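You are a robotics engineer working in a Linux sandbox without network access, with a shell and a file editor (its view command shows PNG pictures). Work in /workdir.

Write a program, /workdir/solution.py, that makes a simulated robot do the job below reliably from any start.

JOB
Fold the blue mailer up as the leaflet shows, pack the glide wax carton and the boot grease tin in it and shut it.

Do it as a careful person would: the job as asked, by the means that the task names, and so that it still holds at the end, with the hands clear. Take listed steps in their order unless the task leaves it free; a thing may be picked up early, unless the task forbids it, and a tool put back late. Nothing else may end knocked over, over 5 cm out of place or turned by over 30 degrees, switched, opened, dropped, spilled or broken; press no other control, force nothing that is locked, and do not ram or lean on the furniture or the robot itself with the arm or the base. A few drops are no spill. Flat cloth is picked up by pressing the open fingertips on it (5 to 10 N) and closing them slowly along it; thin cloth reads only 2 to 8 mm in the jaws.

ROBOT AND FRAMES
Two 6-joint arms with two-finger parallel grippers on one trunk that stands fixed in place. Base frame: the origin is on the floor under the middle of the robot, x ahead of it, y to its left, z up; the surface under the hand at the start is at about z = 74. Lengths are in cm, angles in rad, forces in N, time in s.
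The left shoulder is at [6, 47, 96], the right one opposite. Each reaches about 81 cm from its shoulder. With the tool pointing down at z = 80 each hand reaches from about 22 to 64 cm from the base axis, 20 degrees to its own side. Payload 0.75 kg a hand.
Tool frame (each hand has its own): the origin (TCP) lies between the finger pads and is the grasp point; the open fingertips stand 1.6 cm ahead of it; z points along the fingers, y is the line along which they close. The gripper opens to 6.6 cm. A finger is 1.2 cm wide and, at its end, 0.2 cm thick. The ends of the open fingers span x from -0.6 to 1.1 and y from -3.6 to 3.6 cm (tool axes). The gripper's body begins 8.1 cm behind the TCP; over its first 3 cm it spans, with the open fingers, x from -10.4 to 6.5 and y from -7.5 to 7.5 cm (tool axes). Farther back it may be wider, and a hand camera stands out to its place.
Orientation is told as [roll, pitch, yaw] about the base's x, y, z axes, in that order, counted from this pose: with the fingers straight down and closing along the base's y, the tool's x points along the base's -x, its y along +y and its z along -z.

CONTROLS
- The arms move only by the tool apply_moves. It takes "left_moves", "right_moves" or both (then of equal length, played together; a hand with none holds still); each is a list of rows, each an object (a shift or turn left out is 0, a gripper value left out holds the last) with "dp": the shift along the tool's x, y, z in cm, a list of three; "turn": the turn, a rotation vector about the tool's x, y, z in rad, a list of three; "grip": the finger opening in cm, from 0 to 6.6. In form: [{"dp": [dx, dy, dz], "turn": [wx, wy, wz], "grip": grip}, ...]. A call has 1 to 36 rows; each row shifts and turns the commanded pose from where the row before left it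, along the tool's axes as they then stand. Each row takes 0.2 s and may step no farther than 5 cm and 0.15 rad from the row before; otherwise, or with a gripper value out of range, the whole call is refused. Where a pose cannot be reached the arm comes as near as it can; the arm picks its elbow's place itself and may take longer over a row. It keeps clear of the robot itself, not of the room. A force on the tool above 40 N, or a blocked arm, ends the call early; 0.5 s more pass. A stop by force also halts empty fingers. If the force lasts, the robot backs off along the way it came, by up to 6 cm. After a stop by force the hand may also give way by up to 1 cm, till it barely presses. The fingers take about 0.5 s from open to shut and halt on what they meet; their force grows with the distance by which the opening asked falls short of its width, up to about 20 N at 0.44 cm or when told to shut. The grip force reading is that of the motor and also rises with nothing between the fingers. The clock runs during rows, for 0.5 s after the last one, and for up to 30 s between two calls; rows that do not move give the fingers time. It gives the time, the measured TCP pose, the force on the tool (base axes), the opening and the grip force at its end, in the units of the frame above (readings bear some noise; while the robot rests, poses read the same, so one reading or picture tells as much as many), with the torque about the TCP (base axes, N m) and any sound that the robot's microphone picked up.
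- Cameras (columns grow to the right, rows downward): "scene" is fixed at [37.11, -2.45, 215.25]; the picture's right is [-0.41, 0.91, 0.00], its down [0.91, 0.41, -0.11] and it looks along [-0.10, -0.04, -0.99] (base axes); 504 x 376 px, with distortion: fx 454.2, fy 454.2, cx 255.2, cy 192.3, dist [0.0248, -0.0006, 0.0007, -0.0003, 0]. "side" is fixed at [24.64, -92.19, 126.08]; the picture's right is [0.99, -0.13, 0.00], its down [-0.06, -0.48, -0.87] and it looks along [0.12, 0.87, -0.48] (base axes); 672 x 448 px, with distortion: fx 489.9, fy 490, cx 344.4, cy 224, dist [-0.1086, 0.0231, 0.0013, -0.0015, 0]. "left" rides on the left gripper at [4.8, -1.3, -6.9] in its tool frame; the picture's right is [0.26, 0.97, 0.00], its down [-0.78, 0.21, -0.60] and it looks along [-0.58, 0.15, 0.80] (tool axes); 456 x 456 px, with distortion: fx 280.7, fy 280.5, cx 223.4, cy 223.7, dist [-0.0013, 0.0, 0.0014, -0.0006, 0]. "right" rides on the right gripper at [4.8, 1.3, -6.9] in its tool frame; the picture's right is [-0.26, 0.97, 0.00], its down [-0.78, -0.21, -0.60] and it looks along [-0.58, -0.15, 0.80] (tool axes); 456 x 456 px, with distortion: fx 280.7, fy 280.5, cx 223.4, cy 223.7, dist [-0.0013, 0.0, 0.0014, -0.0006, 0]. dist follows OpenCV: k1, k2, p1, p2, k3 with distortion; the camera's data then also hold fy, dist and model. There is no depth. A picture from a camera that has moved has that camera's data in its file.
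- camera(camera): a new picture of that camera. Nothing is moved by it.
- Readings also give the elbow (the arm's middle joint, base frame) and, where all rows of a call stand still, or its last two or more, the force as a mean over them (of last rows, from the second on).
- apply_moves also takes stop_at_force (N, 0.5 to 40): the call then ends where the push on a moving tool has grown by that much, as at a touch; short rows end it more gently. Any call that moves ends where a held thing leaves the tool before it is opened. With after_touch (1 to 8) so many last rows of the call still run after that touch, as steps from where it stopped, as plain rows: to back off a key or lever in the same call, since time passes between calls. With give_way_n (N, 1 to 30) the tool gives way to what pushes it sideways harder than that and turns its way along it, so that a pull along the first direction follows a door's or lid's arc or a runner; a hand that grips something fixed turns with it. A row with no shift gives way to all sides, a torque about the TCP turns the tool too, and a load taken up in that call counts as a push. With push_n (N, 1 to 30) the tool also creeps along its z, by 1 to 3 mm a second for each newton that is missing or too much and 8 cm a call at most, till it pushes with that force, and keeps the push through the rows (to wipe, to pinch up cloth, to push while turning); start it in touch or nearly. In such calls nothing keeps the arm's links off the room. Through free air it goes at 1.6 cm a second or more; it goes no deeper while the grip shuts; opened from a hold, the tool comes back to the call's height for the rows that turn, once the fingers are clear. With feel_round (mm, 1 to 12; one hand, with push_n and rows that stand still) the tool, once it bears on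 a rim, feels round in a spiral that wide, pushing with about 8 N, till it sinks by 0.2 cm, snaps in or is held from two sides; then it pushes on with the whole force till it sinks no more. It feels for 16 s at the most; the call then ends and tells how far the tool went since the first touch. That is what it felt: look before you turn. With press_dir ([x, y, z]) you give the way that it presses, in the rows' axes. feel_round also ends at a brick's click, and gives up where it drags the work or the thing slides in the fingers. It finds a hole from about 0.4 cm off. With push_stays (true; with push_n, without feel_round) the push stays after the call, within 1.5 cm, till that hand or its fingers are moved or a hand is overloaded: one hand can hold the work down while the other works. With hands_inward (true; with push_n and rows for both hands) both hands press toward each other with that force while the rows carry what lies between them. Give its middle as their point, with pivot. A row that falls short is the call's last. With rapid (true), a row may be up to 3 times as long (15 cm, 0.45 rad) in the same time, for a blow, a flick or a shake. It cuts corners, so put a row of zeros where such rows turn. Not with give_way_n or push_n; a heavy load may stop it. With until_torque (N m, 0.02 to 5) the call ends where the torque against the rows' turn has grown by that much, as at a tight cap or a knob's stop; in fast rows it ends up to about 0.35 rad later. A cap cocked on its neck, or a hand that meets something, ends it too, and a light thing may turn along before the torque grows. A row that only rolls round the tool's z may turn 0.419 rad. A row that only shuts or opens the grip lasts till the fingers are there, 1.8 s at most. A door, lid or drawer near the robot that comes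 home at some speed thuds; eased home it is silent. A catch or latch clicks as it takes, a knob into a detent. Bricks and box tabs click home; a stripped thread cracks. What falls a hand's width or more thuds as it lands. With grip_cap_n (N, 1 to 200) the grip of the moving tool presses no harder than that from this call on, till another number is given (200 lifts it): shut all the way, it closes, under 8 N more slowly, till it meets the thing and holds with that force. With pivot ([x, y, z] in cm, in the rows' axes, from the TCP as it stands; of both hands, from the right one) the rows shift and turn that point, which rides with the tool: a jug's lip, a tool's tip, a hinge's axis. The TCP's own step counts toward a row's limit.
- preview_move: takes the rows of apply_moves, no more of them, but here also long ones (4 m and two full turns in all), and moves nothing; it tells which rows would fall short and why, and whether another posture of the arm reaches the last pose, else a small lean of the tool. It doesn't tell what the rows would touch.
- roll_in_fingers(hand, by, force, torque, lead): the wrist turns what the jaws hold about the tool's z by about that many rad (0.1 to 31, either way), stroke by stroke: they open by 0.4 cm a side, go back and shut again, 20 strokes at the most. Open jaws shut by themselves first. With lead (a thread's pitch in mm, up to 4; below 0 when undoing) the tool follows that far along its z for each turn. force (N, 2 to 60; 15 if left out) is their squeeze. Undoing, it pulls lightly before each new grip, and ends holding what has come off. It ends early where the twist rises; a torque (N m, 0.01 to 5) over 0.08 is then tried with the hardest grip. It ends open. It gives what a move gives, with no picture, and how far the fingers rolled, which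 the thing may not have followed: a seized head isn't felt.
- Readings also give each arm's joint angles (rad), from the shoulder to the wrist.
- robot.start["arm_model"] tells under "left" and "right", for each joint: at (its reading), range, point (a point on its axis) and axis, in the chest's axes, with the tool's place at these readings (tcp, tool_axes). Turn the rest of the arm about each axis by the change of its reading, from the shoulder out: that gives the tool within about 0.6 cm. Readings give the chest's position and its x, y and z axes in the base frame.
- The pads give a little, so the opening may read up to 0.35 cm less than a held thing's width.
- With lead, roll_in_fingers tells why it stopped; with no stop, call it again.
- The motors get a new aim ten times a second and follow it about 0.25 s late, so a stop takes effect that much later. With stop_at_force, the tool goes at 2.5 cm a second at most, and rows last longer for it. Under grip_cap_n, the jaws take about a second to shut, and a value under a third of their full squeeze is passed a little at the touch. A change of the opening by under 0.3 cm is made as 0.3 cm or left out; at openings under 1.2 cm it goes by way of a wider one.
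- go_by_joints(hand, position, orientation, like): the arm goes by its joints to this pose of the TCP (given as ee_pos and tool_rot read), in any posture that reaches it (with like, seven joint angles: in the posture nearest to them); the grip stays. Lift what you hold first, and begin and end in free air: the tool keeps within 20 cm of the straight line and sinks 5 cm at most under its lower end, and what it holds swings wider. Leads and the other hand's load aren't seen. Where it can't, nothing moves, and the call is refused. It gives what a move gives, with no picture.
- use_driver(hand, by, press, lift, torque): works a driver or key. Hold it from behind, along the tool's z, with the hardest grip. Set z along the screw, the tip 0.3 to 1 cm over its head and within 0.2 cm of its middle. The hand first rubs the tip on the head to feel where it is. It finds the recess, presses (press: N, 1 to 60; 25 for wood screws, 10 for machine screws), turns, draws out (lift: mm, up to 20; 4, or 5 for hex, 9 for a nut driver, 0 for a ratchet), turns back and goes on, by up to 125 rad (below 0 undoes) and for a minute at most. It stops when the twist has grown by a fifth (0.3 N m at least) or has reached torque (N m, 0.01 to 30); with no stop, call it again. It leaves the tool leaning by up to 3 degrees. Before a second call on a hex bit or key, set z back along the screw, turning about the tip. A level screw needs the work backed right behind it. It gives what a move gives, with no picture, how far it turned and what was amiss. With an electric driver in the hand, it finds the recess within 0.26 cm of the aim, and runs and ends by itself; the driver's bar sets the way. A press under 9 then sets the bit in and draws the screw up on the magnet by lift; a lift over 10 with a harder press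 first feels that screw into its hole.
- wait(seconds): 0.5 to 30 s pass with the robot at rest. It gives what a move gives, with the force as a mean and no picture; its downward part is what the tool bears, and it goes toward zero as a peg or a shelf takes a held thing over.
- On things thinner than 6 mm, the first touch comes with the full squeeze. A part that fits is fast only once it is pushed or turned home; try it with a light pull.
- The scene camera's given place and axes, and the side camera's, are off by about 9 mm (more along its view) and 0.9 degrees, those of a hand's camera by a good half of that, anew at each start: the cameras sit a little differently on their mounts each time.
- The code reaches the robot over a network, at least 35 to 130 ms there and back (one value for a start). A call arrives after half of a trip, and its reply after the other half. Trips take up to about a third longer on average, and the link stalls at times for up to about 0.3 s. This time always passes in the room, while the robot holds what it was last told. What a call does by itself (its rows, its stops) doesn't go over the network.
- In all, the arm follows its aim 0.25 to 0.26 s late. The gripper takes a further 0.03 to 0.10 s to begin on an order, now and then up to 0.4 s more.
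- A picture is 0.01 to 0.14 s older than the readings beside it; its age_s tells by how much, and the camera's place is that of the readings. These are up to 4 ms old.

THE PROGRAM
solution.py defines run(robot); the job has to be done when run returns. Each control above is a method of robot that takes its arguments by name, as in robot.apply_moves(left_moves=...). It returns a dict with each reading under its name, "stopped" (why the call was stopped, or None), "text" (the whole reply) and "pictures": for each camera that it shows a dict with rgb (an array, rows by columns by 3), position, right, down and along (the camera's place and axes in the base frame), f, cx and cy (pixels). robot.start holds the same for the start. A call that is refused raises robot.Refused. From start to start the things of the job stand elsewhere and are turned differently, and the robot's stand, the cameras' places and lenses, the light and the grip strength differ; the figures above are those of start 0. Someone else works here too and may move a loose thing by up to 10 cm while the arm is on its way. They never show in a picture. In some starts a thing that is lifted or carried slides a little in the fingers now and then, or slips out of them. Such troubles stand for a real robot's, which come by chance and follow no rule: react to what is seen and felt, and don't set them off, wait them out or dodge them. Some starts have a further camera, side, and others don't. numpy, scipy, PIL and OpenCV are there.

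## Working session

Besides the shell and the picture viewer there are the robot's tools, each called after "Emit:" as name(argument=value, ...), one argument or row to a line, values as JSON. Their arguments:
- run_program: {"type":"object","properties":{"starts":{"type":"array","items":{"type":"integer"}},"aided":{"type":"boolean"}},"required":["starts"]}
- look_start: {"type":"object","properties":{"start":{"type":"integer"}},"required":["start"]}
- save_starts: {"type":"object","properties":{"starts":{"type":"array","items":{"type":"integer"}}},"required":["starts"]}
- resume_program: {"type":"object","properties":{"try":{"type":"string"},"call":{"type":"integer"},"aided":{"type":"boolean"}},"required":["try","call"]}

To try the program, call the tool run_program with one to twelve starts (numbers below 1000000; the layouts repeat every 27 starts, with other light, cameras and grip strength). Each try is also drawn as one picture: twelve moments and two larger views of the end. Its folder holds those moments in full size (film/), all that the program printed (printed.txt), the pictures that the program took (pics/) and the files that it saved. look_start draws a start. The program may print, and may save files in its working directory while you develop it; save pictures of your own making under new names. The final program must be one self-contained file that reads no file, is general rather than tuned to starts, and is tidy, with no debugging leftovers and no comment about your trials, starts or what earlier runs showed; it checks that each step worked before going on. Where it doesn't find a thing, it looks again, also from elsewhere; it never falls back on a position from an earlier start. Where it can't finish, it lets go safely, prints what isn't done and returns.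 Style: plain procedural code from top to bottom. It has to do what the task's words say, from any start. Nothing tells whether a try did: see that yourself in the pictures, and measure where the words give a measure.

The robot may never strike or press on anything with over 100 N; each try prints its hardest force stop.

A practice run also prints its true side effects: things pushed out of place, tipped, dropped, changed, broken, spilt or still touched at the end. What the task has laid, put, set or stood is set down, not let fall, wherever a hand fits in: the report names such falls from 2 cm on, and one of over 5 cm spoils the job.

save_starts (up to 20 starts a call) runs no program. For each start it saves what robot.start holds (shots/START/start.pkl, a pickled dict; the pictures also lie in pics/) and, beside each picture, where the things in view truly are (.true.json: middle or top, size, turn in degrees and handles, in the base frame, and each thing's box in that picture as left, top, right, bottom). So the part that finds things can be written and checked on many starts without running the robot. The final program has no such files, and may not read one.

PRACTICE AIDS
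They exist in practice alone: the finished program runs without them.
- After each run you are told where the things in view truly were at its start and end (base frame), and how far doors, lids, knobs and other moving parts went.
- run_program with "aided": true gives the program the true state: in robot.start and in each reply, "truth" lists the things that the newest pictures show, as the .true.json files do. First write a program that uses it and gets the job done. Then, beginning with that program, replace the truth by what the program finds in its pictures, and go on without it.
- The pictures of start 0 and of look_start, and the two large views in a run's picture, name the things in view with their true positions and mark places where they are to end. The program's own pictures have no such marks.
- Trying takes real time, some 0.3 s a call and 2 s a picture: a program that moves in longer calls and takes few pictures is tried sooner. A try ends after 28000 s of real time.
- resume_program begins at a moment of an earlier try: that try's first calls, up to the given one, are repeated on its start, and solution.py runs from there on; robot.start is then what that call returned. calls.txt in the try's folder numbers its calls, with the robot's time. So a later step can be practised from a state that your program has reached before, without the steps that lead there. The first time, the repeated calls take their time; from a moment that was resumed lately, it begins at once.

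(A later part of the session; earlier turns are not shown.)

View /workdir/v/a.png

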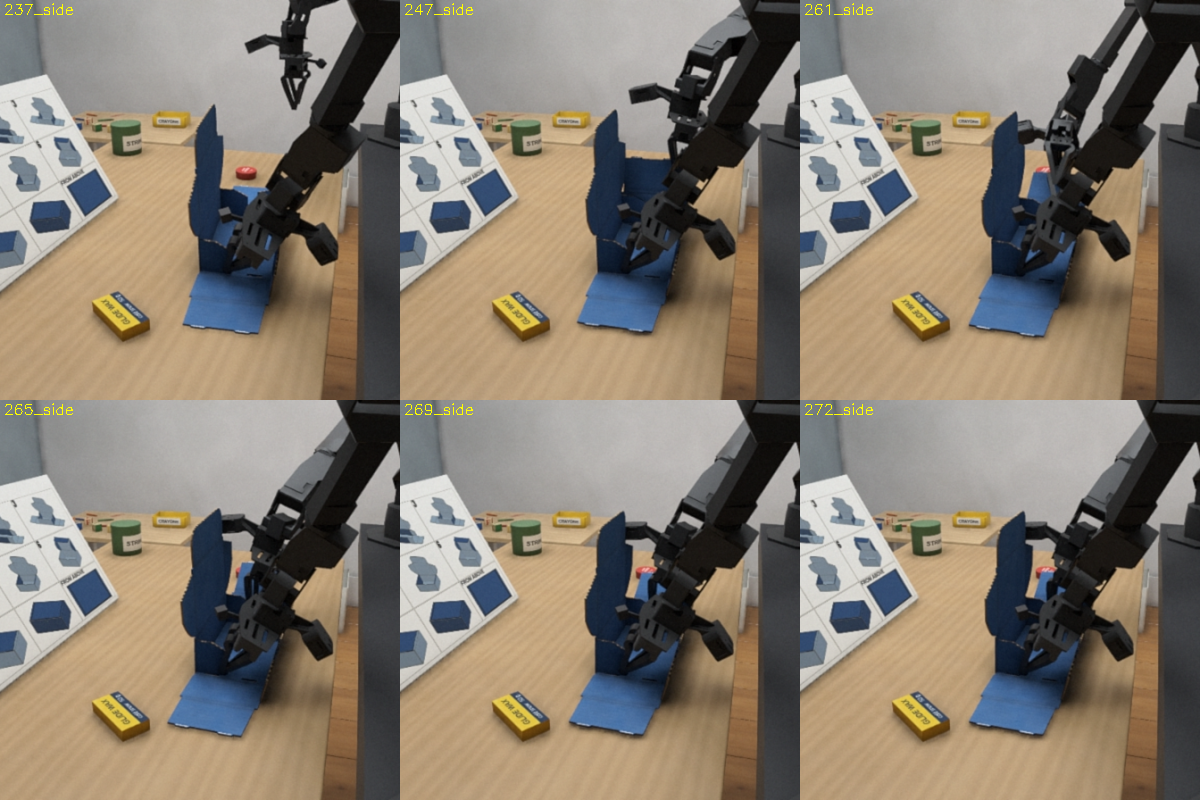

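```bash
cd /workdir && ls && wc -l src/*.py dev/*.py && cat src/a_base.py src/c_box.py
```

```text
dev
mk.sh
pics
runs
shots
solution.py
src
start0
v
  214 src/a_base.py
  175 src/b_cal.py
   47 src/c_box.py
  167 src/e_moves.py
  199 src/f_steps.py
   13 dev/c1.py
   12 dev/c2.py
   16 dev/cam.py
   36 dev/clear.py
  124 dev/dev.py
    7 dev/env.py
   14 dev/exp.py
   35 dev/exp_survey.py
   37 dev/fake.py
   52 dev/fing.py
   70 dev/flat.py
   39 dev/he.py
    9 dev/hist.py
   13 dev/kfit.py
   25 dev/kfit2.py
   33 dev/kin.py
   21 dev/lay.py
   72 dev/lib0.py
   16 dev/mont.py
   15 dev/ov.py
   21 dev/rec.py
   37 dev/rect.py
   16 dev/sag2.py
   30 dev/sagfit.py
   21 dev/shape.py
   12 dev/tips.py
 1598 total
import numpy as np
import cv2
from scipy.ndimage import map_coordinates
from scipy.spatial.transform import Rotation

# ---------------------------------------------------------------- geometry

HANDS = ('left', 'right')
SIDE = {'left': 1, 'right': -1}
OTHER = {'left': 'right', 'right': 'left'}
JOINTS = [0, 1, 3, 4, 5, 6]
DOWN = np.diag([-1.0, 1.0, -1.0])
EX, EY, EZ = np.eye(3)
TABLE = 74.0
OPEN = 6.6

S = {}      # the robot, its last reading and all that has been found out
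ARM = {}    # for each hand: its model, its calibration and its command


class Trouble(Exception):
    """A step of the job could not be done."""


def unit(v):
    v = np.asarray(v, float)
    return v / np.linalg.norm(v)


def turn(v):
    """The rotation matrix of a rotation vector."""
    return cv2.Rodrigues(np.asarray(v, float))[0]


def turn_of(R):
    return Rotation.from_matrix(R).as_rotvec()


def about(axis, degrees):
    return turn(np.asarray(axis, float) * np.radians(degrees))


def from_rpy(rpy):
    return Rotation.from_euler('xyz', rpy).as_matrix() @ DOWN


def aim(z, y):
    """Tool axes with the fingers along z, closing as nearly along y as may be."""
    z = unit(z)
    y = unit(np.asarray(y, float) - z * np.dot(y, z))
    return np.stack([np.cross(y, z), y, z], 1)


# ---------------------------------------------------------------- the arms

# Calibration: joint offsets, the foot's shift and turn, the camera's shift and
# turn on its mount, and joint errors that vary over a turn. These are their spreads.
CAL_SPREAD = np.r_[[0.05] * 6, [0.3] * 3, [0.008] * 3, [0.5] * 3, [0.008] * 3, [0.008] * 12]


def set_up(robot):
    S.update(robot=robot, now=robot.start)
    for h in HANDS:
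        m = robot.start['arm_model'][h]
        chest = np.array([0, 0, round(robot.start['chest position'][2])])
        u, _, vt = np.linalg.svd(np.array(m['tool_axes']).T)
        p, R = read_pose(h)
        pic = robot.start['pictures'][h]
        u2, _, vt2 = np.linalg.svd(R.T @ np.array([pic['right'], pic['down'], pic['along']]).T)
        ARM[h] = dict(at=np.array(m['at'])[JOINTS], point=np.array(m['point'])[JOINTS] + chest,
                      axis=np.array([unit(m['axis'][j]) for j in JOINTS]), range=np.array(m['range'])[JOINTS],
                      tcp=np.array(m['tcp']) + chest, axes=u @ vt,
                      cam_at=R.T @ (np.array(pic['position']) - p), cam_axes=u2 @ vt2,
                      cal=np.zeros(len(CAL_SPREAD)), grip=OPEN,
                      sag=np.array([0, 16, 9, 0, -1, 0]) / 1000, rub=np.array([2, 13, 9, 5, 3, 4]) / 1000)
        take_over(h)


def read_pose(h):
    return np.array(S['now'][h + '_ee_pos'], float), from_rpy(S['now'][h + '_tool_rot'])


def joints(h):
    return np.array(S['now'][h + '_joint angles'], float)[JOINTS]


def take_over(h):
    """Begin anew from where the arm stands: its command is its measured pose."""
    ARM[h].update(sent=read_pose(h), goal=joints(h), way=np.zeros(6), lead=np.zeros(6), trim=np.zeros(6))


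def chain(h, q):
    """Tool place, tool axes, and each joint's point and axis, by the robot's own model."""
    a = ARM[h]
    R, t, points, axes = np.eye(3), np.zeros(3), [], []
    for j in range(6):
        points.append(R @ a['point'][j] + t)
        axes.append(R @ a['axis'][j])
        R = R @ turn(a['axis'][j] * (q[j] - a['at'][j]))
        t = points[-1] - R @ a['point'][j]
    return R @ a['tcp'] + t, R @ a['axes'], np.array(points), np.array(axes)


def true_chain(h, q, cal=None):
    """The same with the calibration applied."""
    k = ARM[h]['cal'] if cal is None else cal
    p, R, points, axes = chain(h, q + k[:6] + k[18:24] * np.sin(q) + k[24:30] * np.cos(q))
    B, foot = turn(k[9:12]), ARM[h]['point'][0]
    return B @ (p - foot) + foot + k[6:9], B @ R, (points - foot) @ B.T + foot + k[6:9], axes @ B.T


def pose(h):
    """Where the tool truly is."""
    return true_chain(h, joints(h))[:2]


def goal_pose(h):
    """Where the tool was last sent."""
    return true_chain(h, ARM[h]['goal'])[:2]


def solve_arm(h, p, R, q):
    """Joint angles near q that put the tool at p, R, and by how many cm they miss."""
    low, high = (ARM[h]['range'] + [0.06, -0.06]).T
    for _ in range(60):
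        at, A, points, axes = true_chain(h, q)
        miss = np.r_[p - at, 20 * turn_of(R @ A.T)]
        if np.abs(miss).max() < 0.004:
            break
        J = np.vstack([np.cross(axes, at - points).T, 20 * axes.T])
        step = np.linalg.solve(J.T @ J + 0.3 * np.eye(6), J.T @ miss)
        q = np.clip(q + step * min(1, 0.3 / np.abs(step).max()), low, high)
    return q, np.abs(miss).max()


def joint_path(h, stops, step):
    """Joint angles and openings, row by row, along straight lines through (place, axes, opening) stops."""
    q, grip = ARM[h]['goal'], ARM[h]['grip']
    p0, R0 = goal_pose(h)
    path = []
    for p1, R1, grip1 in stops:
        w = turn_of(R1 @ R0.T)
        n = max(1, int(np.ceil(max(np.linalg.norm(p1 - p0) / step, np.linalg.norm(w) / min(0.1, 0.04 + 0.03 * step)))))
        grip = grip if grip1 is None else grip1
        for i in range(1, n + 1):
            q, miss = solve_arm(h, p0 + (p1 - p0) * i / n, turn(w * i / n) @ R0, q)
            if miss > 1.0:
                raise Trouble('the %s hand cannot reach %s' % (h, np.round(p1, 1)) + str(np.round(q, 2)))
            path.append((q, grip))
        p0, R0 = p1, R1
    return path


def rows_for(h, path):
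    """Rows that lead the soft joints along a path, making up for their sag and friction."""
    a, rows = ARM[h], []
    for q, grip in path:
        a['way'] = np.clip(a['way'] + (q - a['goal']) / 0.002, -1, 1)
        a['goal'], a['grip'] = q, grip
        a['lead'] = a['way'] * a['rub'] - a['sag'] + a['trim']
        p1, R1 = chain(h, q + a['lead'])[:2]
        p0, R0 = a['sent']
        w = turn_of(R0.T @ R1)
        n = max(1, int(np.ceil(max(np.linalg.norm(p1 - p0) / 4.9, np.linalg.norm(w) / 0.148))))
        for i in range(n):
            R = R0 @ turn(w * i / n)
            rows.append({'dp': (R.T @ (p1 - p0) / n).tolist(), 'turn': (w / n).tolist(), 'grip': float(grip)})
        a['sent'] = p1, R1
    return rows


def play(paths, rest=0, **options):
    """Run joint paths of one or both hands. False if the call was stopped."""
    rows = {h: rows_for(h, path) for h, path in paths.items()}
    n = max(len(r) for r in rows.values()) + rest
    for r in rows.values():
        r += [{'dp': [0, 0, 0]}] * (n - len(r))
    for i in range(0, n, 36):
        S['now'] = S['robot'].apply_moves(**{h + '_moves': r[i:i + 36] for h, r in rows.items()}, **options)
        if S['now']['stopped'] or 'out of reach' in S['now']['text']:
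            for h in HANDS:
                take_over(h)
            return False
    return True


def move(h, p, R=None, grip=None, step=2.5, **options):
    return play({h: joint_path(h, [(np.asarray(p, float), goal_pose(h)[1] if R is None else R, grip)], step)}, **options)


def resync(h):
    """Give the arm its command as a whole pose, so that it is known exactly."""
    a = ARM[h]
    a.update(way=np.zeros(6), trim=np.zeros(6), lead=-a['sag'])
    p, R = a['sent'] = chain(h, a['goal'] + a['lead'])[:2]
    S['now'] = S['robot'].go_by_joints(hand=h, position=p.tolist(), like=S['now'][h + '_joint angles'],
                                       orientation=Rotation.from_matrix(R @ DOWN).as_euler('xyz').tolist())


def settle(h, within=0.12, tries=4):
    """In free air: nudge the command until the tool stands at its goal."""
    a = ARM[h]
    for _ in range(tries):
        if np.linalg.norm(pose(h)[0] - goal_pose(h)[0]) < within:
            break
        short = a['goal'] - joints(h)
        for j in np.where(np.abs(short) * [55, 55, 35, 15, 20, 5] > within * 0.6)[0]:
            if short[j] * a['way'][j] > 0.5 * abs(short[j]):
                a['trim'][j] += short[j] * 0.8
            else:
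                a['way'][j] = np.sign(short[j])
                a['trim'][j] = 0
        play({h: [(a['goal'], a['grip'])]})
    return np.linalg.norm(pose(h)[0] - goal_pose(h)[0])


# ---------------------------------------------------------------- the mailer

# The blank's own axes: u toward the lid, v to the left, z up, from the middle of its bottom.
CARD = 0.3


def panel_table():
    """Each panel's parent, a point on its crease, the way it points when flat, and its flat outline."""
    def both(half):
        return half + [(u, -v) for u, v in half[::-1]]
    table = {'base': (None, (0, 0), (1, 0), both([(-5.65, 9.33), (5.65, 9.33)])),
             'front': ('base', (-5.65, 0), (-1, 0), both([(-11.95, 9), (-5.65, 9)])),
             'back': ('base', (5.65, 0), (1, 0), both([(5.65, 9), (11.94, 9)])),
             'lid': ('back', (11.94, 0), (1, 0), both([(11.94, 8.2), (22.9, 8.2)])),
             'flap': ('lid', (22.9, 0), (1, 0), both([(22.9, 7.7), (26.5, 7.7), (27.9, 7.1), (28.5, 5.7)]))}
    ear = [(6.0, 9), (6.0, 14.2), (10.3, 14.2), (11.65, 11.9), (11.65, 9)]
    wing = [(12.1, 8.2), (12.6, 9.8), (13.8, 11.2), (15.3, 12.4), (17, 13.55), (20.4, 13.55), (22.2, 8.2)]
    for h, s in SIDE.items():
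        for name, parent, outline in [('front ear', 'front', [(-u, v) for u, v in ear[::-1]]),
                                      ('back ear', 'back', ear), ('wing', 'lid', wing),
                                      ('outer', 'base', [(-5.7, 9.33), (-5.7, 15.63), (5.7, 15.63), (5.7, 9.33)]),
                                      ('top', h + ' outer', [(-5.7, 15.63), (-5.7, 16.3), (5.7, 16.3), (5.7, 15.63)]),
                                      ('inner', h + ' top', [(-5.4, 16.3), (-5.15, 22.45), (5.15, 22.45), (5.4, 16.3)])]:
            table[h + ' ' + name] = (parent, (0, s * outline[0][1]), (0, s), [(u, s * v) for u, v in outline][::s])
    return table


PANELS = panel_table()


def panel_poses(angles):
    """For each panel the turn and shift that take its flat place to its folded one."""
    A, c = about(EY, angles.get('rock', 0)), np.array([5.65, 0, CARD / 2])
    poses = {'base': (A, c - A @ c + EZ * angles.get('lift', 0))}
    for name, (parent, point, way, _) in list(PANELS.items())[1:]:
        R, t = poses[parent]
        A, c = about([way[1], -way[0], 0], angles.get(name, 0)), np.array([*point, CARD / 2])
        poses[name] = R @ A, R @ (c - A @ c) + t
    return poses


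def on_panel(name, u, v, z, angles):
    """Where a point of the flat blank comes to lie."""
    R, t = panel_poses(angles)[name]
    return R @ [u, v, z] + t
```

```bash
cd /workdir && cat src/e_moves.py src/f_steps.py
```

```text
# ---------------------------------------------------------------- moves about the mailer

TIP = np.array([0.33, 0, 1.64])


def blank_axes():
    return turn([0, 0, S['place'][2]])


def to_world(point):
    return np.array([*S['place'][:2], TABLE]) + blank_axes() @ np.asarray(point, float)


def to_blank(point):
    return blank_axes().T @ (point - to_world([0, 0, 0]))


def spot(name, u, v, z, **changed):
    """Where a point of a panel lies, with the creases as last seen but for those named."""
    return on_panel(name, u, v, z, dict(S['angles'], **changed))


def stance(h, point, lean=0, tilt=0, roll=0, grip=0, finger=0, deep=0, swing=0):
    """The tool's place, axes and opening that put a fingertip at a point of the blank's frame.

    The hand leans to its own side, tilts toward the front wall and is swung toward the lid. At roll 0
    the fingers close along v; finger is then 1 for the outer tip, -1 for the inner one, 0 for the
    point between them. deep lets the tip reach that far beyond the point.
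    """
    s = SIDE[h]
    R = blank_axes() @ about(EZ, -s * swing) @ about(EY, -tilt) @ about(EX, -s * lean) @ DOWN @ about(EZ, s * roll)
    return to_world(point) - R @ (TIP + [0, s * finger * grip / 2, -deep]), R, grip


def backed(stop, by):
    """A stop drawn back along the fingers."""
    return stop[0] - by * stop[1][:, 2], stop[1], stop[2]


def moved(stop, by):
    return stop[0] + blank_axes() @ np.asarray(by, float), stop[1], stop[2]


def here(h):
    return (*goal_pose(h), ARM[h]['grip'])


def fingertip(h, finger=0):
    """Where a fingertip is, in the blank's frame."""
    p, R = pose(h)
    return to_blank(p + R @ (TIP + [0, SIDE[h] * finger * S['now'][h + '_opening'] / 2, 0]))


def go(h, *stops, step=2.5, **options):
    return play({h: joint_path(h, stops, step)}, **options)


def shift(h, by, **options):
    """Move the tool by a vector of the blank's frame."""
    return go(h, moved(here(h), by), **options)


def set_grip(h, grip):
    play({h: [(ARM[h]['goal'], grip)]}, rest=2)
    return S['now'][h + '_opening']


def pause(seconds):
    S['now'] = S['robot'].wait(seconds=seconds)


def sweep(first, last, step=10):
    return np.linspace(first, last, 2 + int(abs(last - first) / step))


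def travel(h, stop):
    """Go to a stop by the joints' shortest way; both ends lie in free air."""
    q0 = ARM[h]['goal']
    q1 = posture(h, stop[0], stop[1])
    n = 1 + int(np.max(np.abs(q1 - q0) / [0.06, 0.06, 0.07, 0.1, 0.1, 0.11]))
    return play({h: [(q0 + (q1 - q0) * i / n, stop[2]) for i in range(1, n + 1)]})


def posture(h, p, R):
    """Joint angles for a pose, with the wrist as little twisted as may be."""
    s, best = SIDE[h], None
    for twist in (0, 1.2, -1.2):
        for roll in (-2, 0, 2):
            q, miss = solve_arm(h, p, R, np.array([0.7, 0.4, 1.6, twist, 1.0, roll]))
            cost = 100 * miss + abs(q[3]) + 0.1 * abs(q[5]) + 3 * (q[4] < 0)
            if best is None or cost < best[0]:
                best = cost, q, miss
    if best[2] > 0.5:
        raise Trouble('the %s hand cannot reach %s' % (h, np.round(p, 1)))
    return best[1]


def stand_by(h, roll=0, grip=OPEN):
    travel(h, (np.array([33, SIDE[h] * 33, TABLE + 20]), DOWN @ about(EZ, SIDE[h] * roll), grip))


def come(h, stop, back=7, step=1.2):
    """Go to a stop from behind, along the fingers."""
    near = backed(stop, back)
    travel(h, moved(near, [0, SIDE[h] * 2, max(0, TABLE + 13 - near[0][2])]))
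    go(h, near)
    return go(h, stop, step=step)


def leave(h, back=7):
    """Take the pressure off a hand and draw it back along its fingers, and up."""
    ARM[h]['trim'][:] = 0
    go(h, (*pose(h), ARM[h]['grip']), step=0.6)
    near = backed(here(h), back)
    go(h, near, moved(near, [0, SIDE[h] * 2, max(0, TABLE + 13 - near[0][2])]), step=2)


def height(h):
    """How high the lowest corner of the fingertips is over the table."""
    p, R = pose(h)
    half = S['now'][h + '_opening'] / 2 + 0.2
    return min((p + R @ [x, y, 1.64])[2] for x in (-0.3, 1.1) for y in (-half, half)) - TABLE


def touch_down(h):
    """Lower the hand from just above the table until it stops."""
    for _ in range(8):
        before = height(h)
        by = np.clip(before - 0.45, 0.25, 0.8)
        shift(h, [0, 0, -by], step=0.25)
        if before - height(h) < 0.4 * by and before < 0.8:
            return
    raise Trouble('the %s hand does not find the table' % h)


def pressed(h, stop, force):
    """A stop moved so that the soft arm presses down there with about this many N and does not skid."""
    outward = unit((stop[0] - ARM[h]['point'][0]) * [1, 1, 0])
    return stop[0] - (EZ + 0.85 * outward) * force / 10, stop[1], stop[2]


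def hold(h, u, d, force=18, lean=40, grip=5):
    """Pin the blank to the table with the sides of both fingertips, d cm to the hand's own side."""
    come(h, stance(h, [u, SIDE[h] * d, 1.5], lean, roll=90, grip=grip))
    touch_down(h)
    go(h, pressed(h, here(h), force - 6), step=0.5)


def swing_force(h, force):
    """Make the arm push inward about its first joint, the softest, with about this many N."""
    lever = np.linalg.norm((pose(h)[0] - ARM[h]['point'][0])[:2]) / 100
    ARM[h]['trim'][0] = force * lever / 82


def lift_edge(h, edge, inward, length, angle, force, **how):
    """Push an open fingertip against a flat panel's edge and drag the edge up by friction."""
    inward = np.array(inward, float)
    come(h, stance(h, edge - 0.6 * inward + EZ, grip=OPEN, **how), back=4)
    touch_down(h)
    swing_force(h, force)
    play({h: [(ARM[h]['goal'], OPEN)]})
    shift(h, [0, 0, pose(h)[0][2] - goal_pose(h)[0][2] - 0.05], step=0.04); sh('ease', h, SIDE[h] * how['finger'])
    ARM[h]['goal'][0] = joints(h)[0]
    go(h, *[moved(here(h), length * (inward * (1 - np.cos(a)) + EZ * np.sin(a))) for a in np.radians(sweep(4, angle, 4))], step=0.15); sh('up', h, SIDE[h] * how['finger'])
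    pause(3)
    swing_force(h, 0)
    shift(h, -2.5 * inward)
# ---------------------------------------------------------------- walls and ears

def start_back_ear(h):
    s, name = SIDE[h], h + ' back ear'
    for force in (12, 14, 10, 16, 12):
        lift_edge(h, np.array([8.6, s * 14.2, 0]), [0, -s, 0], 5.2, 34, force, lean=5, finger=1)
        measure(); sh('lifted', h)
        if S['angles'][name] > 5:
            return
    raise Trouble('the ear does not lift')


def bend_back_ear(h, top, seconds):
    s, name, wall = SIDE[h], h + ' back ear', S['angles']['back']

    def at(a, w=3.8):
        return stance(h, spot(name, 8.5, s * (9 + w), 0, **{name: a}), np.interp(a, [50, 90], [48, 30]), wall / 4, grip=3, finger=1)
    first = max(S['angles'][name] - 14, 7 if wall < 20 else -14)
    come(h, at(first, 6.6), back=4)
    go(h, at(first), step=0.6); sh('under', h, s)
    go(h, *[at(a) for a in sweep(first, top)], step=0.6); sh('top', h, s)
    pause(seconds)
    go(h, *[at(a) for a in sweep(top, 60)], step=1)
    leave(h, 3)


def on_back_ear(h, wall, grip=0, lead=-25, lift=0):
    """The hand on the upright back ear, as a handle for the back wall."""
    name = h + ' back ear'
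    point = spot(name, 9.2, SIDE[h] * 12.4, CARD / 2, back=wall, rock=0, lift=lift, **{name: 90})
    return stance(h, point, 0, wall + lead, 0, grip, deep=2)


def take_back_ear(h):
    come(h, on_back_ear(h, S['angles']['back'], 4.5, 0))
    settle(h)
    return set_grip(h, 0)


def carried(stop_at, place):
    """Stops, from part 0 to 1 of a movement, in which the blank also slides to a new place."""
    first, stops = S['place'], []
    for part in np.linspace(0, 1, 9)[1:]:
        S['place'] = first + part * (np.array(place) - first)
        stops.append(stop_at(part))
    return stops


def slide_to(h, place):
    """Slide the blank over the table by what the hand holds."""
    p, R = goal_pose(h)
    p, R = to_blank(p), blank_axes().T @ R
    return go(h, *carried(lambda part: (to_world(p), blank_axes() @ R, 0), place), step=1)


def regrip_back_ear(h, lead):
    set_grip(h, 2); measure()
    go(h, on_back_ear(h, S['angles']['back'], 2, lead), step=1)
    settle(h)
    return set_grip(h, 0)


def raise_back_wall(h):
    regrip_back_ear(h, -25)
    go(h, *[pressed(h, on_back_ear(h, b), b / 10) for b in sweep(5, 66)], step=0.5); mm('wall', h)
    pause(3)
    go(h, *[pressed(h, on_back_ear(h, b), (b - 34) / 6) for b in sweep(60, 34)], step=0.7); mm('down', h); assume(B=28)
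    slide_to(h, [32, 0, 0])


def rock_blank(h):
    regrip_back_ear(h, -5)
    wall = S['angles']['back']
    go(h, *[on_back_ear(h, b, lead=-5) for b in sweep(wall, 12)], step=0.7)
    go(h, *carried(lambda part: on_back_ear(h, 12 - 22 * part, lead=-5, lift=4 * part), [28.5, 0, 0]), step=0.7); mm('rocked', h)
    S['angles'].update(rock=wall + 10, lift=4)


def on_front_wall(h, wall, grip=0, lag=0, roll=90, **changed):
    """The hand on the front wall, its fingers square to it but for a lag."""
    point = spot('front', -11.2, SIDE[h] * 6, CARD / 2, front=wall, **changed)
    return stance(h, point, 12 if roll > 0 else 20, 90 - wall - dict(S['angles'], **changed).get('rock', 0) - lag, roll, grip, deep=1.64 if roll > 0 else 3)


def raise_front_wall(h):
    o, rocked = OTHER[h], S['angles']['rock']
    come(h, on_front_wall(h, 0, 5, 55 - rocked), back=6)
    settle(h)
    log('pinch', set_grip(h, 0)); mm('pinched', h)
    set_grip(o, 3)
    leave(o)
    stand_by(o)
    S['angles'].update(rock=0, lift=0)

    def lowered(part):
        stop = on_front_wall(h, 55 - rocked + (35 + rocked) * part, rock=rocked * (1 - part), lift=max(0, 4 - 12 * part))
        return pressed(h, stop, 5 * part ** 2)
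    go(h, *carried(lowered, [29, 0, 0]), step=0.6); mm('down', h); assume(F=110, B=5)
    go(h, *[pressed(h, on_front_wall(h, a), 6) for a in sweep(95, 135)], step=0.5); mm('over', h)
    go(h, pressed(h, on_front_wall(h, 145), 6), step=0.5); mm('over', h); snap()
    pause(5)
    go(h, *[pressed(h, on_front_wall(h, a), (a - 80) / 11) for a in sweep(140, 80)], step=0.7); mm('back', h); assume(F=80, B=20)
    slide_to(h, [34, 0, 0]); mm('slid', h)
    go(h, pressed(h, on_front_wall(h, 82), 5), step=0.5); assume(F=82)


def fix_front_wall(h):
    come(h, on_front_wall(h, S['angles']['front'], 3, roll=-90), back=5)
    settle(h)
    log('pinch', set_grip(h, 0))
    go(h, pressed(h, on_front_wall(h, 83, roll=-90), 7), step=0.5)


def let_go(h, grip=2.5, back=6):
    go(h, (*pose(h), 0), step=0.5)
    set_grip(h, grip)
    leave(h, back)


def fold_front_ear(h, roll):
    name = h + ' front ear'

    def at(a, off=1.3):
        return stance(h, spot(name, -8.8, SIDE[h] * 12.5, CARD / 2 - off, **{name: a}), 22, 0, roll)
    first = S['angles'][name]
    come(h, at(first, 2.6), back=5)
    go(h, *[at(a) for a in sweep(first, 145)], step=0.7); sh('ear', h)
    pause(2)
    go(h, *[at(a) for a in sweep(140, 75)], step=1)
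    leave(h, 5)


def on_ear_end(h, wall, lead, grip=0):
    """The hand on the far end of the folded back ear."""
    name = h + ' back ear'
    point = spot(name, 6.7, SIDE[h] * 12.9, CARD / 2, back=wall, **{name: 90})
    return stance(h, point, 0, wall + lead, 180, grip)


def stand_back_wall(h):
    for _ in range(3):
        wall = S['angles']['back']
        lead, top = -18 - wall, min(88, wall + 49)
        if ARM[h]['grip'] == 2:
            go(h, on_ear_end(h, wall, lead, 2), step=1)
        else:
            come(h, on_ear_end(h, wall, lead, 4), back=5)
        settle(h)
        log('pinch', set_grip(h, 0))
        go(h, *[pressed(h, on_ear_end(h, b, lead), 2 + b / 20) for b in sweep(wall, top)], step=0.5); mm('wall', h)
        if top == 88:
            return lead
        pause(2)
        go(h, *[on_ear_end(h, b, lead) for b in sweep(top, 0.6 * top - 5)], step=0.7)
        set_grip(h, 2); assume(B=0.6 * (top - 13)); measure()


def rolled(h, stop, angle):
    """A stop of the holding hand, with the mailer rolled up about the bottom's edge on that hand's side."""
    A, edge = about(blank_axes()[:, 0], -SIDE[h] * angle), to_world([0, SIDE[h] * 9.4, 0])
    return edge + A @ (stop[0] - edge), A @ stop[1], stop[2]


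def start_side(h, u, tilt):
    s, o, name = SIDE[h], OTHER[h], h + ' outer'

    def at(a, grip=0):
        point = spot(h + ' inner', u, s * 19.9, 0 if grip else CARD / 2, **{name: a})
        R = about(blank_axes()[:, 0], -s * min(55, 90 - a)) @ stance(h, point, 0, tilt)[1]
        return to_world(point + [0, 0, 0.8 * (a < 1)]) - R @ (TIP + [0, s * grip / 2, 0]), R, grip
    firm = here(o)
    level = (*pose(o), 0)
    go(o, level, rolled(o, level, 7), step=0.3); sh('rolled', o); snap()
    come(h, at(0, 5.5), back=6); sh('under', h, s)
    go(o, level, firm, step=0.3)
    go(h, *[at(a, 5.5) for a in sweep(5, 30)], step=0.7)
    go(h, *[at(33, grip) for grip in (4.5, 3.5, 2.5, 1.5, 0)], step=0.5)
    log('pinch', set_grip(h, 0)); sh('pinched', h)
    go(h, *[at(a) for a in sweep(40, 88)], step=0.6); sh('up', h); snap()
    pause(3)
    go(h, *[at(a) for a in sweep(85, 48)], step=0.8); assume(**{h[0] + 'ow': 46})
    let_go(h, 2.5, 5)


def roll_side(h):
    s, name = SIDE[h], h + ' outer'

    def at(a, lean=55, grip=0, w=4.5):
        return stance(h, spot(name, -1.7, s * (9.33 + w), -0.1, **{name: a}), lean, np.interp(lean, [22, 44], [18, 3]), 0, grip, 1)
    first = S['angles'][name] - 8
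    come(h, at(first, w=5.5), back=8)
    go(h, *[at(a, w=np.interp(a, [50, 80], [5.5, 4.5])) for a in sweep(first, 90)], step=0.5); sh('upright', h, s); assume(**{h[0] + 'ow': 90})
    go(h, *[at(90, 55, grip) for grip in np.arange(1.2, 6.3, 0.5)], step=0.5); sh('opened', h, s); snap(); assume(**{h[0] + 'wt': 45, h[0] + 'iw': 45})
    for leans in ((50, 35), (30, 20), (15, 0)):
        go(h, *[at(90, lean, np.interp(lean, [0, 20, 55], [4.6, 5.1, 6.2])) for lean in sweep(*leans, 5)], step=0.5); sh('lean', h, s)
    snap()
    go(h, *[at(90, 0, grip, w) for grip, w in ((4.2, 4), (3.8, 3.4), (3.3, 2.8), (2.8, 2.4))], step=0.3); sh('in', h, s)
    go(h, *[at(90, 0, grip, w) for grip, w in ((2.3, 2), (1.8, 1.6), (1.4, 1.3), (1, 1.2))], step=0.3); sh('in', h, s)
    set_grip(h, 0); sh('squeezed', h, s); log(S['now']['text'].split('chest axes')[1][60:]); snap()
```

```bash
cd /workdir && cat dev/dev.py dev/exp.py dev/fake.py dev/env.py dev/mont.py dev/hist.py
```

```text
# ------------------------------------------------ development only
import sys, pickle, os
sys.path.insert(0, '/workdir/dev')
from rec import Rec
def log(*a):
    with open('log.txt', 'a') as f: print(S['robot'].n, ' '.join(map(str, a)).replace(', ', ',').replace('.0,', ',').replace('.0]', ']'), file=f)
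def rr(a, n=2): return np.round(a, n).tolist()
SHORT = {'front wall': 'F', 'back wall': 'B', 'lid': 'L', 'tuck flap': 'T', 'blue mailer': 'M'}
TR = {}
def truth():
    r = getattr(S['robot'], 'last', None) if 'last' in S['robot'].__dict__ else S['robot'].start
    for t in r.get('truth') or []:
        n = t['name'].replace('blue mailer ', '')
        TR[SHORT.get(n) or ''.join(w[0] for w in n.split())] = dict(t, n=S['robot'].n)
    return TR
def angles():
    T = truth(); m = T['M']
    return 'M%s,%d%s ' % (m['centre'][:2], m['yaw'] + 90, ',t%d' % m['tilt'] if m['tilt'] else '') + ' '.join('%s=%d%s' % (n, round(t['now']), '' if t['n'] == S['robot'].n else '?') for n, t in sorted(T.items()) if abs(t.get('now', 0)) > 0.9)
def true_place():
    T = truth(); m = T['M']; a = np.radians(m['yaw'] + 90)
    if 'low' in T and 'row' in T and T['low']['n'] == T['row']['n'] == m['n']:
        d = np.array(T['low']['pivot']) - T['row']['pivot']; a = 0.6 * (np.arctan2(d[1], d[0]) - np.pi / 2) + 0.4 * a
    return np.array([m['centre'][0], m['centre'][1], a])
def save(tag):
    pickle.dump(({k: v for k, v in S.items() if k not in ('robot', 'now')}, ARM), open('state_%s.pkl' % tag, 'wb')); log('SAVED', tag)
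def restore(robot, run, tag):
    import glob
    s, a = pickle.load(open(glob.glob('/workdir/runs/%s*' % run)[0] + '/state_%s.pkl' % tag, 'rb'))
    S.update(s); ARM.update(a); S.update(robot=robot, now=robot.start)
def status(tag, h, pt=(0, 0, 0)):
    p, R = pose(h); g, G = goal_pose(h); pt = np.array(pt, float)
    extra = S['now']['text'].split('chest axes')[1].split('\n', 1)[1:] if 'chest axes' in S['now']['text'] else ''
    log(tag, h[0], rr(p + R @ pt), 'e', rr(p + R @ pt - g - G @ pt), 'F', rr(S['now'][h + '_ft_force'], 0), 'g', S['now'][h + '_opening'], angles(), extra or '')
def wait(s):
    S['now'] = S['robot'].wait(seconds=s); log('wait', s, angles())
def W(u, v, z=0):
    x, y, a = S['place']
    return np.array([x, y, TABLE]) + turn([0, 0, a]) @ [u, v, z]
def D(u, v, z=0):
    return turn([0, 0, S['place'][2]]) @ [u, v, z]
def B(p):
    x, y, a = S['place']
    return turn([0, 0, -a]) @ (np.array(p) - [x, y, TABLE])
def tip(h, s=0):
    return np.array([0.3, s * S['now'][h + '_opening'] / 2, 1.64])
def st(tag, h, s=0):
    p, R = pose(h); g, G = goal_pose(h); pt = tip(h, s)
    extra = [l[-70:] for l in S['now']['text'].split('\n') if 'reach' in l or 'sound' in l or 'heard' in l]
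    log(tag, h[0], rr(B(p + R @ pt)), 'e', rr(p + R @ pt - g - G @ pt), 'F', rr(S['now'][h + '_ft_force'], 0), 'g', S['now'][h + '_opening'], angles(), S['now']['stopped'] or '', extra or '')
def goto(h, at, R, grip, s=0, **kw):
    return move(h, at - R @ [0.3, s * grip / 2, 1.64], R, grip, **kw)
def snap(*names):
    for n in names or ('side',):
        S['robot'].camera(camera=n)
def touch(h, depth, s=0):
    """go down till the tool lags by depth"""
    for i in range(8):
        lag = pose(h)[0][2] - goal_pose(h)[0][2]
        if i and lag > depth - 0.05: break
        move(h, goal_pose(h)[0] - EZ * (0.6 if i == 0 else min(0.35, depth - lag + 0.05)), step=0.5); st('touch', h, s)
def retruth():
    S['place'] = true_place() + S['gauge']
def sh(tag, h, s=0):
    p, R = pose(h); g, G = goal_pose(h); pt = tip(h, s)
    log(tag, rr(B(p + R @ pt)), 'e', rr(p + R @ pt - g - G @ pt, 1), 'F', rr(S['now'][h + '_ft_force'], 0), S['now'][h + '_opening'], angles(), S['now']['stopped'] or '')
NAMES = {'R': 'rock', 'F': 'front', 'B': 'back', 'L': 'lid', 'T': 'flap'}
for h_ in HANDS: NAMES.update({h_[0] + k: h_ + ' ' + n for k, n in dict(fe='front ear', be='back ear', lw='wing', ow='outer', wt='top', iw='inner').items()})
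def measure_true():
    S['now'] = dict(S['now'], **S['robot'].wait(seconds=0.5)); retruth()
    S['angles'] = {NAMES[k]: t['now'] for k, t in TR.items() if k in NAMES}
def begin(robot, run, tag):
    robot = Rec(robot); restore(robot, run, tag); snap('scene'); truth()
    return robot
FAKE = bool(os.environ.get('FAKE'))
def assume(**k):
    if FAKE: S['angles'].update({NAMES[n]: v for n, v in k.items()})
def measure():
    if not FAKE or 'angles' not in S: measure_true()
    for n in PANELS: S['angles'].setdefault(n, 0.0)
from shape import gripper
from scipy.spatial import cKDTree
def _poly_dist(P, poly):
    a = np.array(poly, float); d = np.roll(a, -1, 0) - a
    rel = P[:, None, :2] - a; t = np.clip((rel * d).sum(-1) / (d * d).sum(-1), 0, 1)
    e = np.linalg.norm(rel - t[..., None] * d, axis=-1).min(1)
    cr = d[:, 0] * rel[..., 1] - d[:, 1] * rel[..., 0]; ins = (cr <= 1e-9).all(1) | (cr >= -1e-9).all(1)
    z = P[:, 2] - 0.15; r = (np.hypot(np.where(ins, 0, e), z) - 0.15).min()
    if ins.any() and z[ins].max() > 0 > z[ins].min(): r = min(r, -min(z[ins].max(), -z[ins].min(), e[ins].max()) - 0.15)
    return r
def _cloud(h, q, g):
    p, R = true_chain(h, q)[:2]
    p = p + EZ * max(0, 74.15 - min((p + R @ [0.3, k * g / 2, 1.64])[2] for k in (-1, 1)))
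    return {k: P @ R.T + p for k, P in gripper(round(float(g), 1), h).items()}
def gaps(qs, fingers=False):
    out = {}; poses = panel_poses(S.get('angles', {})); cl = {h: _cloud(h, *qs[h]) for h in HANDS}
    for h in HANDS:
        for k, P in cl[h].items():
            if k[0] == 'f' and not fingers: continue
            Q = (P - to_world([0, 0, 0])) @ blank_axes()
            for n, (A, t) in poses.items():
                if n != 'base' or S['angles'].get('rock'): out[h[0] + k + '/' + n] = _poly_dist((Q - t) @ A, PANELS[n][3])
            out[h[0] + k + '/table'] = Q[:, 2].min()
            out[h[0] + k + '/plate'] = np.linalg.norm(np.maximum(0, np.c_[P[:, 0] - 16.5, 4.3 - Q[:, 2], Q[:, 2] - 9.3]), axis=1).min() - 1
    lab = {h: [k for k, P in cl[h].items() for _ in P] for h in HANDS}
    d, j = cKDTree(np.vstack(list(cl['left'].values()))).query(np.vstack(list(cl['right'].values()))); i = d.argmin()
    out['h:' + lab['left'][j[i]] + '/' + lab['right'][i]] = d[i] - 0.3
    return out
_play = play
def play(paths, rest=0, **options):
    if 'place' in S and S.get('check', True):
        n = max(len(p) for p in paths.values()); worst = {}
        for i in sorted(set(range(0, n, 3)) | {n - 1}):
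            qs = {h: paths[h][min(i, len(paths[h]) - 1)] if h in paths else (joints(h), ARM[h]['grip']) for h in HANDS}
            for k, v in gaps(qs).items():
                if (k[0] == 'h' or any(k[0] == h[0] for h in paths)) and v < worst.get(k, 0.7): worst[k] = v
        if worst: log('  near', ' '.join('%s=%.1f' % kv for kv in sorted(worst.items(), key=lambda kv: kv[1])[:3]))
        low = min(q[4] for p in paths.values() for q, g in p)
        if low < 0.25: log('  wrist', rr(low))
    ok = _play(paths, rest, **options)
    extra = [l[-90:] for l in S['now']['text'].split('\n') if 'reach' in l or 'sound' in l or 'heard' in l or 'click' in l]
    if not ok or extra: log('  STOP' if not ok else '  note', S['now']['stopped'], extra)
    return ok
def mm(tag, h):
    R = blank_axes().T @ pose(h)[1]; sh(tag + ' t%.0f' % np.degrees(np.arctan2(R[0, 2], -R[2, 2])), h)
def run(robot):
    begin(robot, '035', 'front')
    h, o = 'right', 'left'
    measure()
    go(o, (*pose(o), 0), step=0.5); go(o, on_front_wall(o, 83), step=0.5); assume(F=83); measure(); slide_to(o, [36, 1, 0]); measure()
    go(o, pressed(o, here(o), 4), step=0.5); measure()
    fold_front_ear(h, 0); assume(rfe=78); measure(); sh('fe', h); save('fe')
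    fix_front_wall(h); let_go(o); measure(); save('fixed')
    bend_back_ear(o, 150, 2); assume(lbe=85); measure(); save('lbe')
    S['lead'] = stand_back_wall(o); assume(B=88)
    let_go(h); stand_by(h); assume(F=84); measure(); sh('end', o); save('stood')
    start_side(h, -3.5, 11); measure(); sh('side', h); save('side')
    roll_side(h); save('rolled')
    set_grip(h, 3); measure(); sh('open', h); snap()
"""Kinematic stand-in: python3 dev/fake.py RUN CALL  (dry-runs solution.py from that recorded reply)"""
import sys, os, copy, pickle, numpy as np
sys.path.insert(0, '/workdir/dev')
from rec import load
G = {}; os.environ['FAKE'] = '1'
exec(compile(open('/workdir/solution.py').read(), '/workdir/solution.py', 'exec'), G)
class Fake:
    class Refused(Exception): pass
    def __init__(s, start):
        s.start = start; s.now = dict(start); s.cmd = {}; s.q = {}; s.pics = dict(start.get('pictures') or {})
    def init(s):
        if not s.cmd:
            for h in G['HANDS']:
                s.q[h] = np.array(s.now[h + '_joint angles'])[G['JOINTS']]; s.cmd[h] = G['ARM'][h]['sent']
    def put(s, h):
        a = G['ARM'][h]; q = a['goal'].copy()
        p, R = G['true_chain'](h, q)[:2]; g = a['grip']
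        low = min((p + R @ [0.3, k * g / 2, 1.64])[2] for k in (-1, 1))
        if low < 74.15: q = G['solve_arm'](h, p + [0, 0, 74.15 - low], R, q)[0]
        j = np.zeros(7); j[G['JOINTS']] = q; p, R = G['chain'](h, q)[:2]
        s.now = dict(s.now); s.now.update({h + '_joint angles': j.tolist(), h + '_ee_pos': p.tolist(), h + '_opening': g, 'stopped': None,
            h + '_tool_rot': G['Rotation'].from_matrix(R @ G['DOWN']).as_euler('xyz').tolist()})
    def apply_moves(s, **kw):
        for h in G['HANDS']:
            if h + '_moves' in kw: s.put(h)
        return s.now
    def go_by_joints(s, hand, **kw): s.put(hand); return s.now
    def wait(s, **kw): return s.now
    def camera(s, camera): return dict(s.now, pictures=s.pics)
if __name__ == '__main__':
    rec = load(sys.argv[1]); r = {}
    for x in rec:
        if x[0] <= int(sys.argv[2]): r.update({k: v for k, v in x[3].items() if v is not None and not (isinstance(v, (list, dict)) and not v)}, stopped=None)
    os.makedirs('/tmp/fake', exist_ok=True); os.chdir('/tmp/fake'); open('log.txt', 'w')
    try: G['run'](Fake(r))
    finally: print(''.join(l for l in open('log.txt') if len(sys.argv) > 3 or 'near' in l or 'wrist' in l or 'SAVED' in l or '==' in l))
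    print('dry run ok')
import sys, os, pickle, numpy as np
sys.path.insert(0, '/workdir/dev')
exec(compile(open('/workdir/solution.py').read(), '/workdir/solution.py', 'exec'), globals())
def state(run, tag):
    import glob
    s, a = pickle.load(open(glob.glob('/workdir/runs/%s*' % run)[0] + '/state_%s.pkl' % tag, 'rb')); S.update(s); ARM.update(a)
np.set_printoptions(precision=2, suppress=True, linewidth=150)
import sys,glob,cv2,numpy as np,os
# usage: mont.py run pattern cols size [first last]
d=glob.glob(f'/workdir/runs/{sys.argv[1]}*')[0]
fs=sorted(f for p in sys.argv[2].split(',') for f in glob.glob(f'{d}/pics/*{p}*.png'))
if len(sys.argv)>5: fs=[f for f in fs if int(sys.argv[5])<=int(os.path.basename(f).split('_')[0])<=int(sys.argv[6])]
cols=int(sys.argv[3]);sz=int(sys.argv[4])
ims=[]
for f in fs:
    i=cv2.imread(f)
    if i.shape[0]==i.shape[1]: i=i[::-1,::-1]
    else:
        h,w=i.shape[:2]; i=i[:,(w-h)//2:(w+h)//2]
    i=cv2.resize(i,(sz,sz),interpolation=cv2.INTER_AREA if sz<i.shape[0] else cv2.INTER_CUBIC).copy()
    cv2.putText(i,os.path.basename(f)[:-4],(3,14),0,0.5,(0,255,255),1); ims.append(i)
while len(ims)%cols: ims.append(ims[0]*0)
cv2.imwrite('/workdir/v/a.png',np.vstack([np.hstack(ims[i:i+cols]) for i in range(0,len(ims),cols)]))
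"""hist.py RUN first last hand keys..."""
import sys; sys.path.insert(0,'/workdir/dev')
from rec import load
h=sys.argv[4]
for n,name,kw,r,t in load(sys.argv[1]):
    if not int(sys.argv[2])<=n<=int(sys.argv[3]) or 't' not in r: continue
    T={''.join(w[0] for w in x['name'].replace('blue mailer ','').split()):x for x in r.get('truth') or []}
    m=T.get('bm',{})
    print(n,name[:5],len(kw.get(h+'_moves',[])),r[h+'_ee_pos'],r[h+'_opening'],[round(x) for x in r[h+'_ft_force']],m.get('centre'),m.get('yaw'),m.get('tilt'),*['%s=%s'%(k,T[k].get('now')) for k in sys.argv[5:] if k in T])
```

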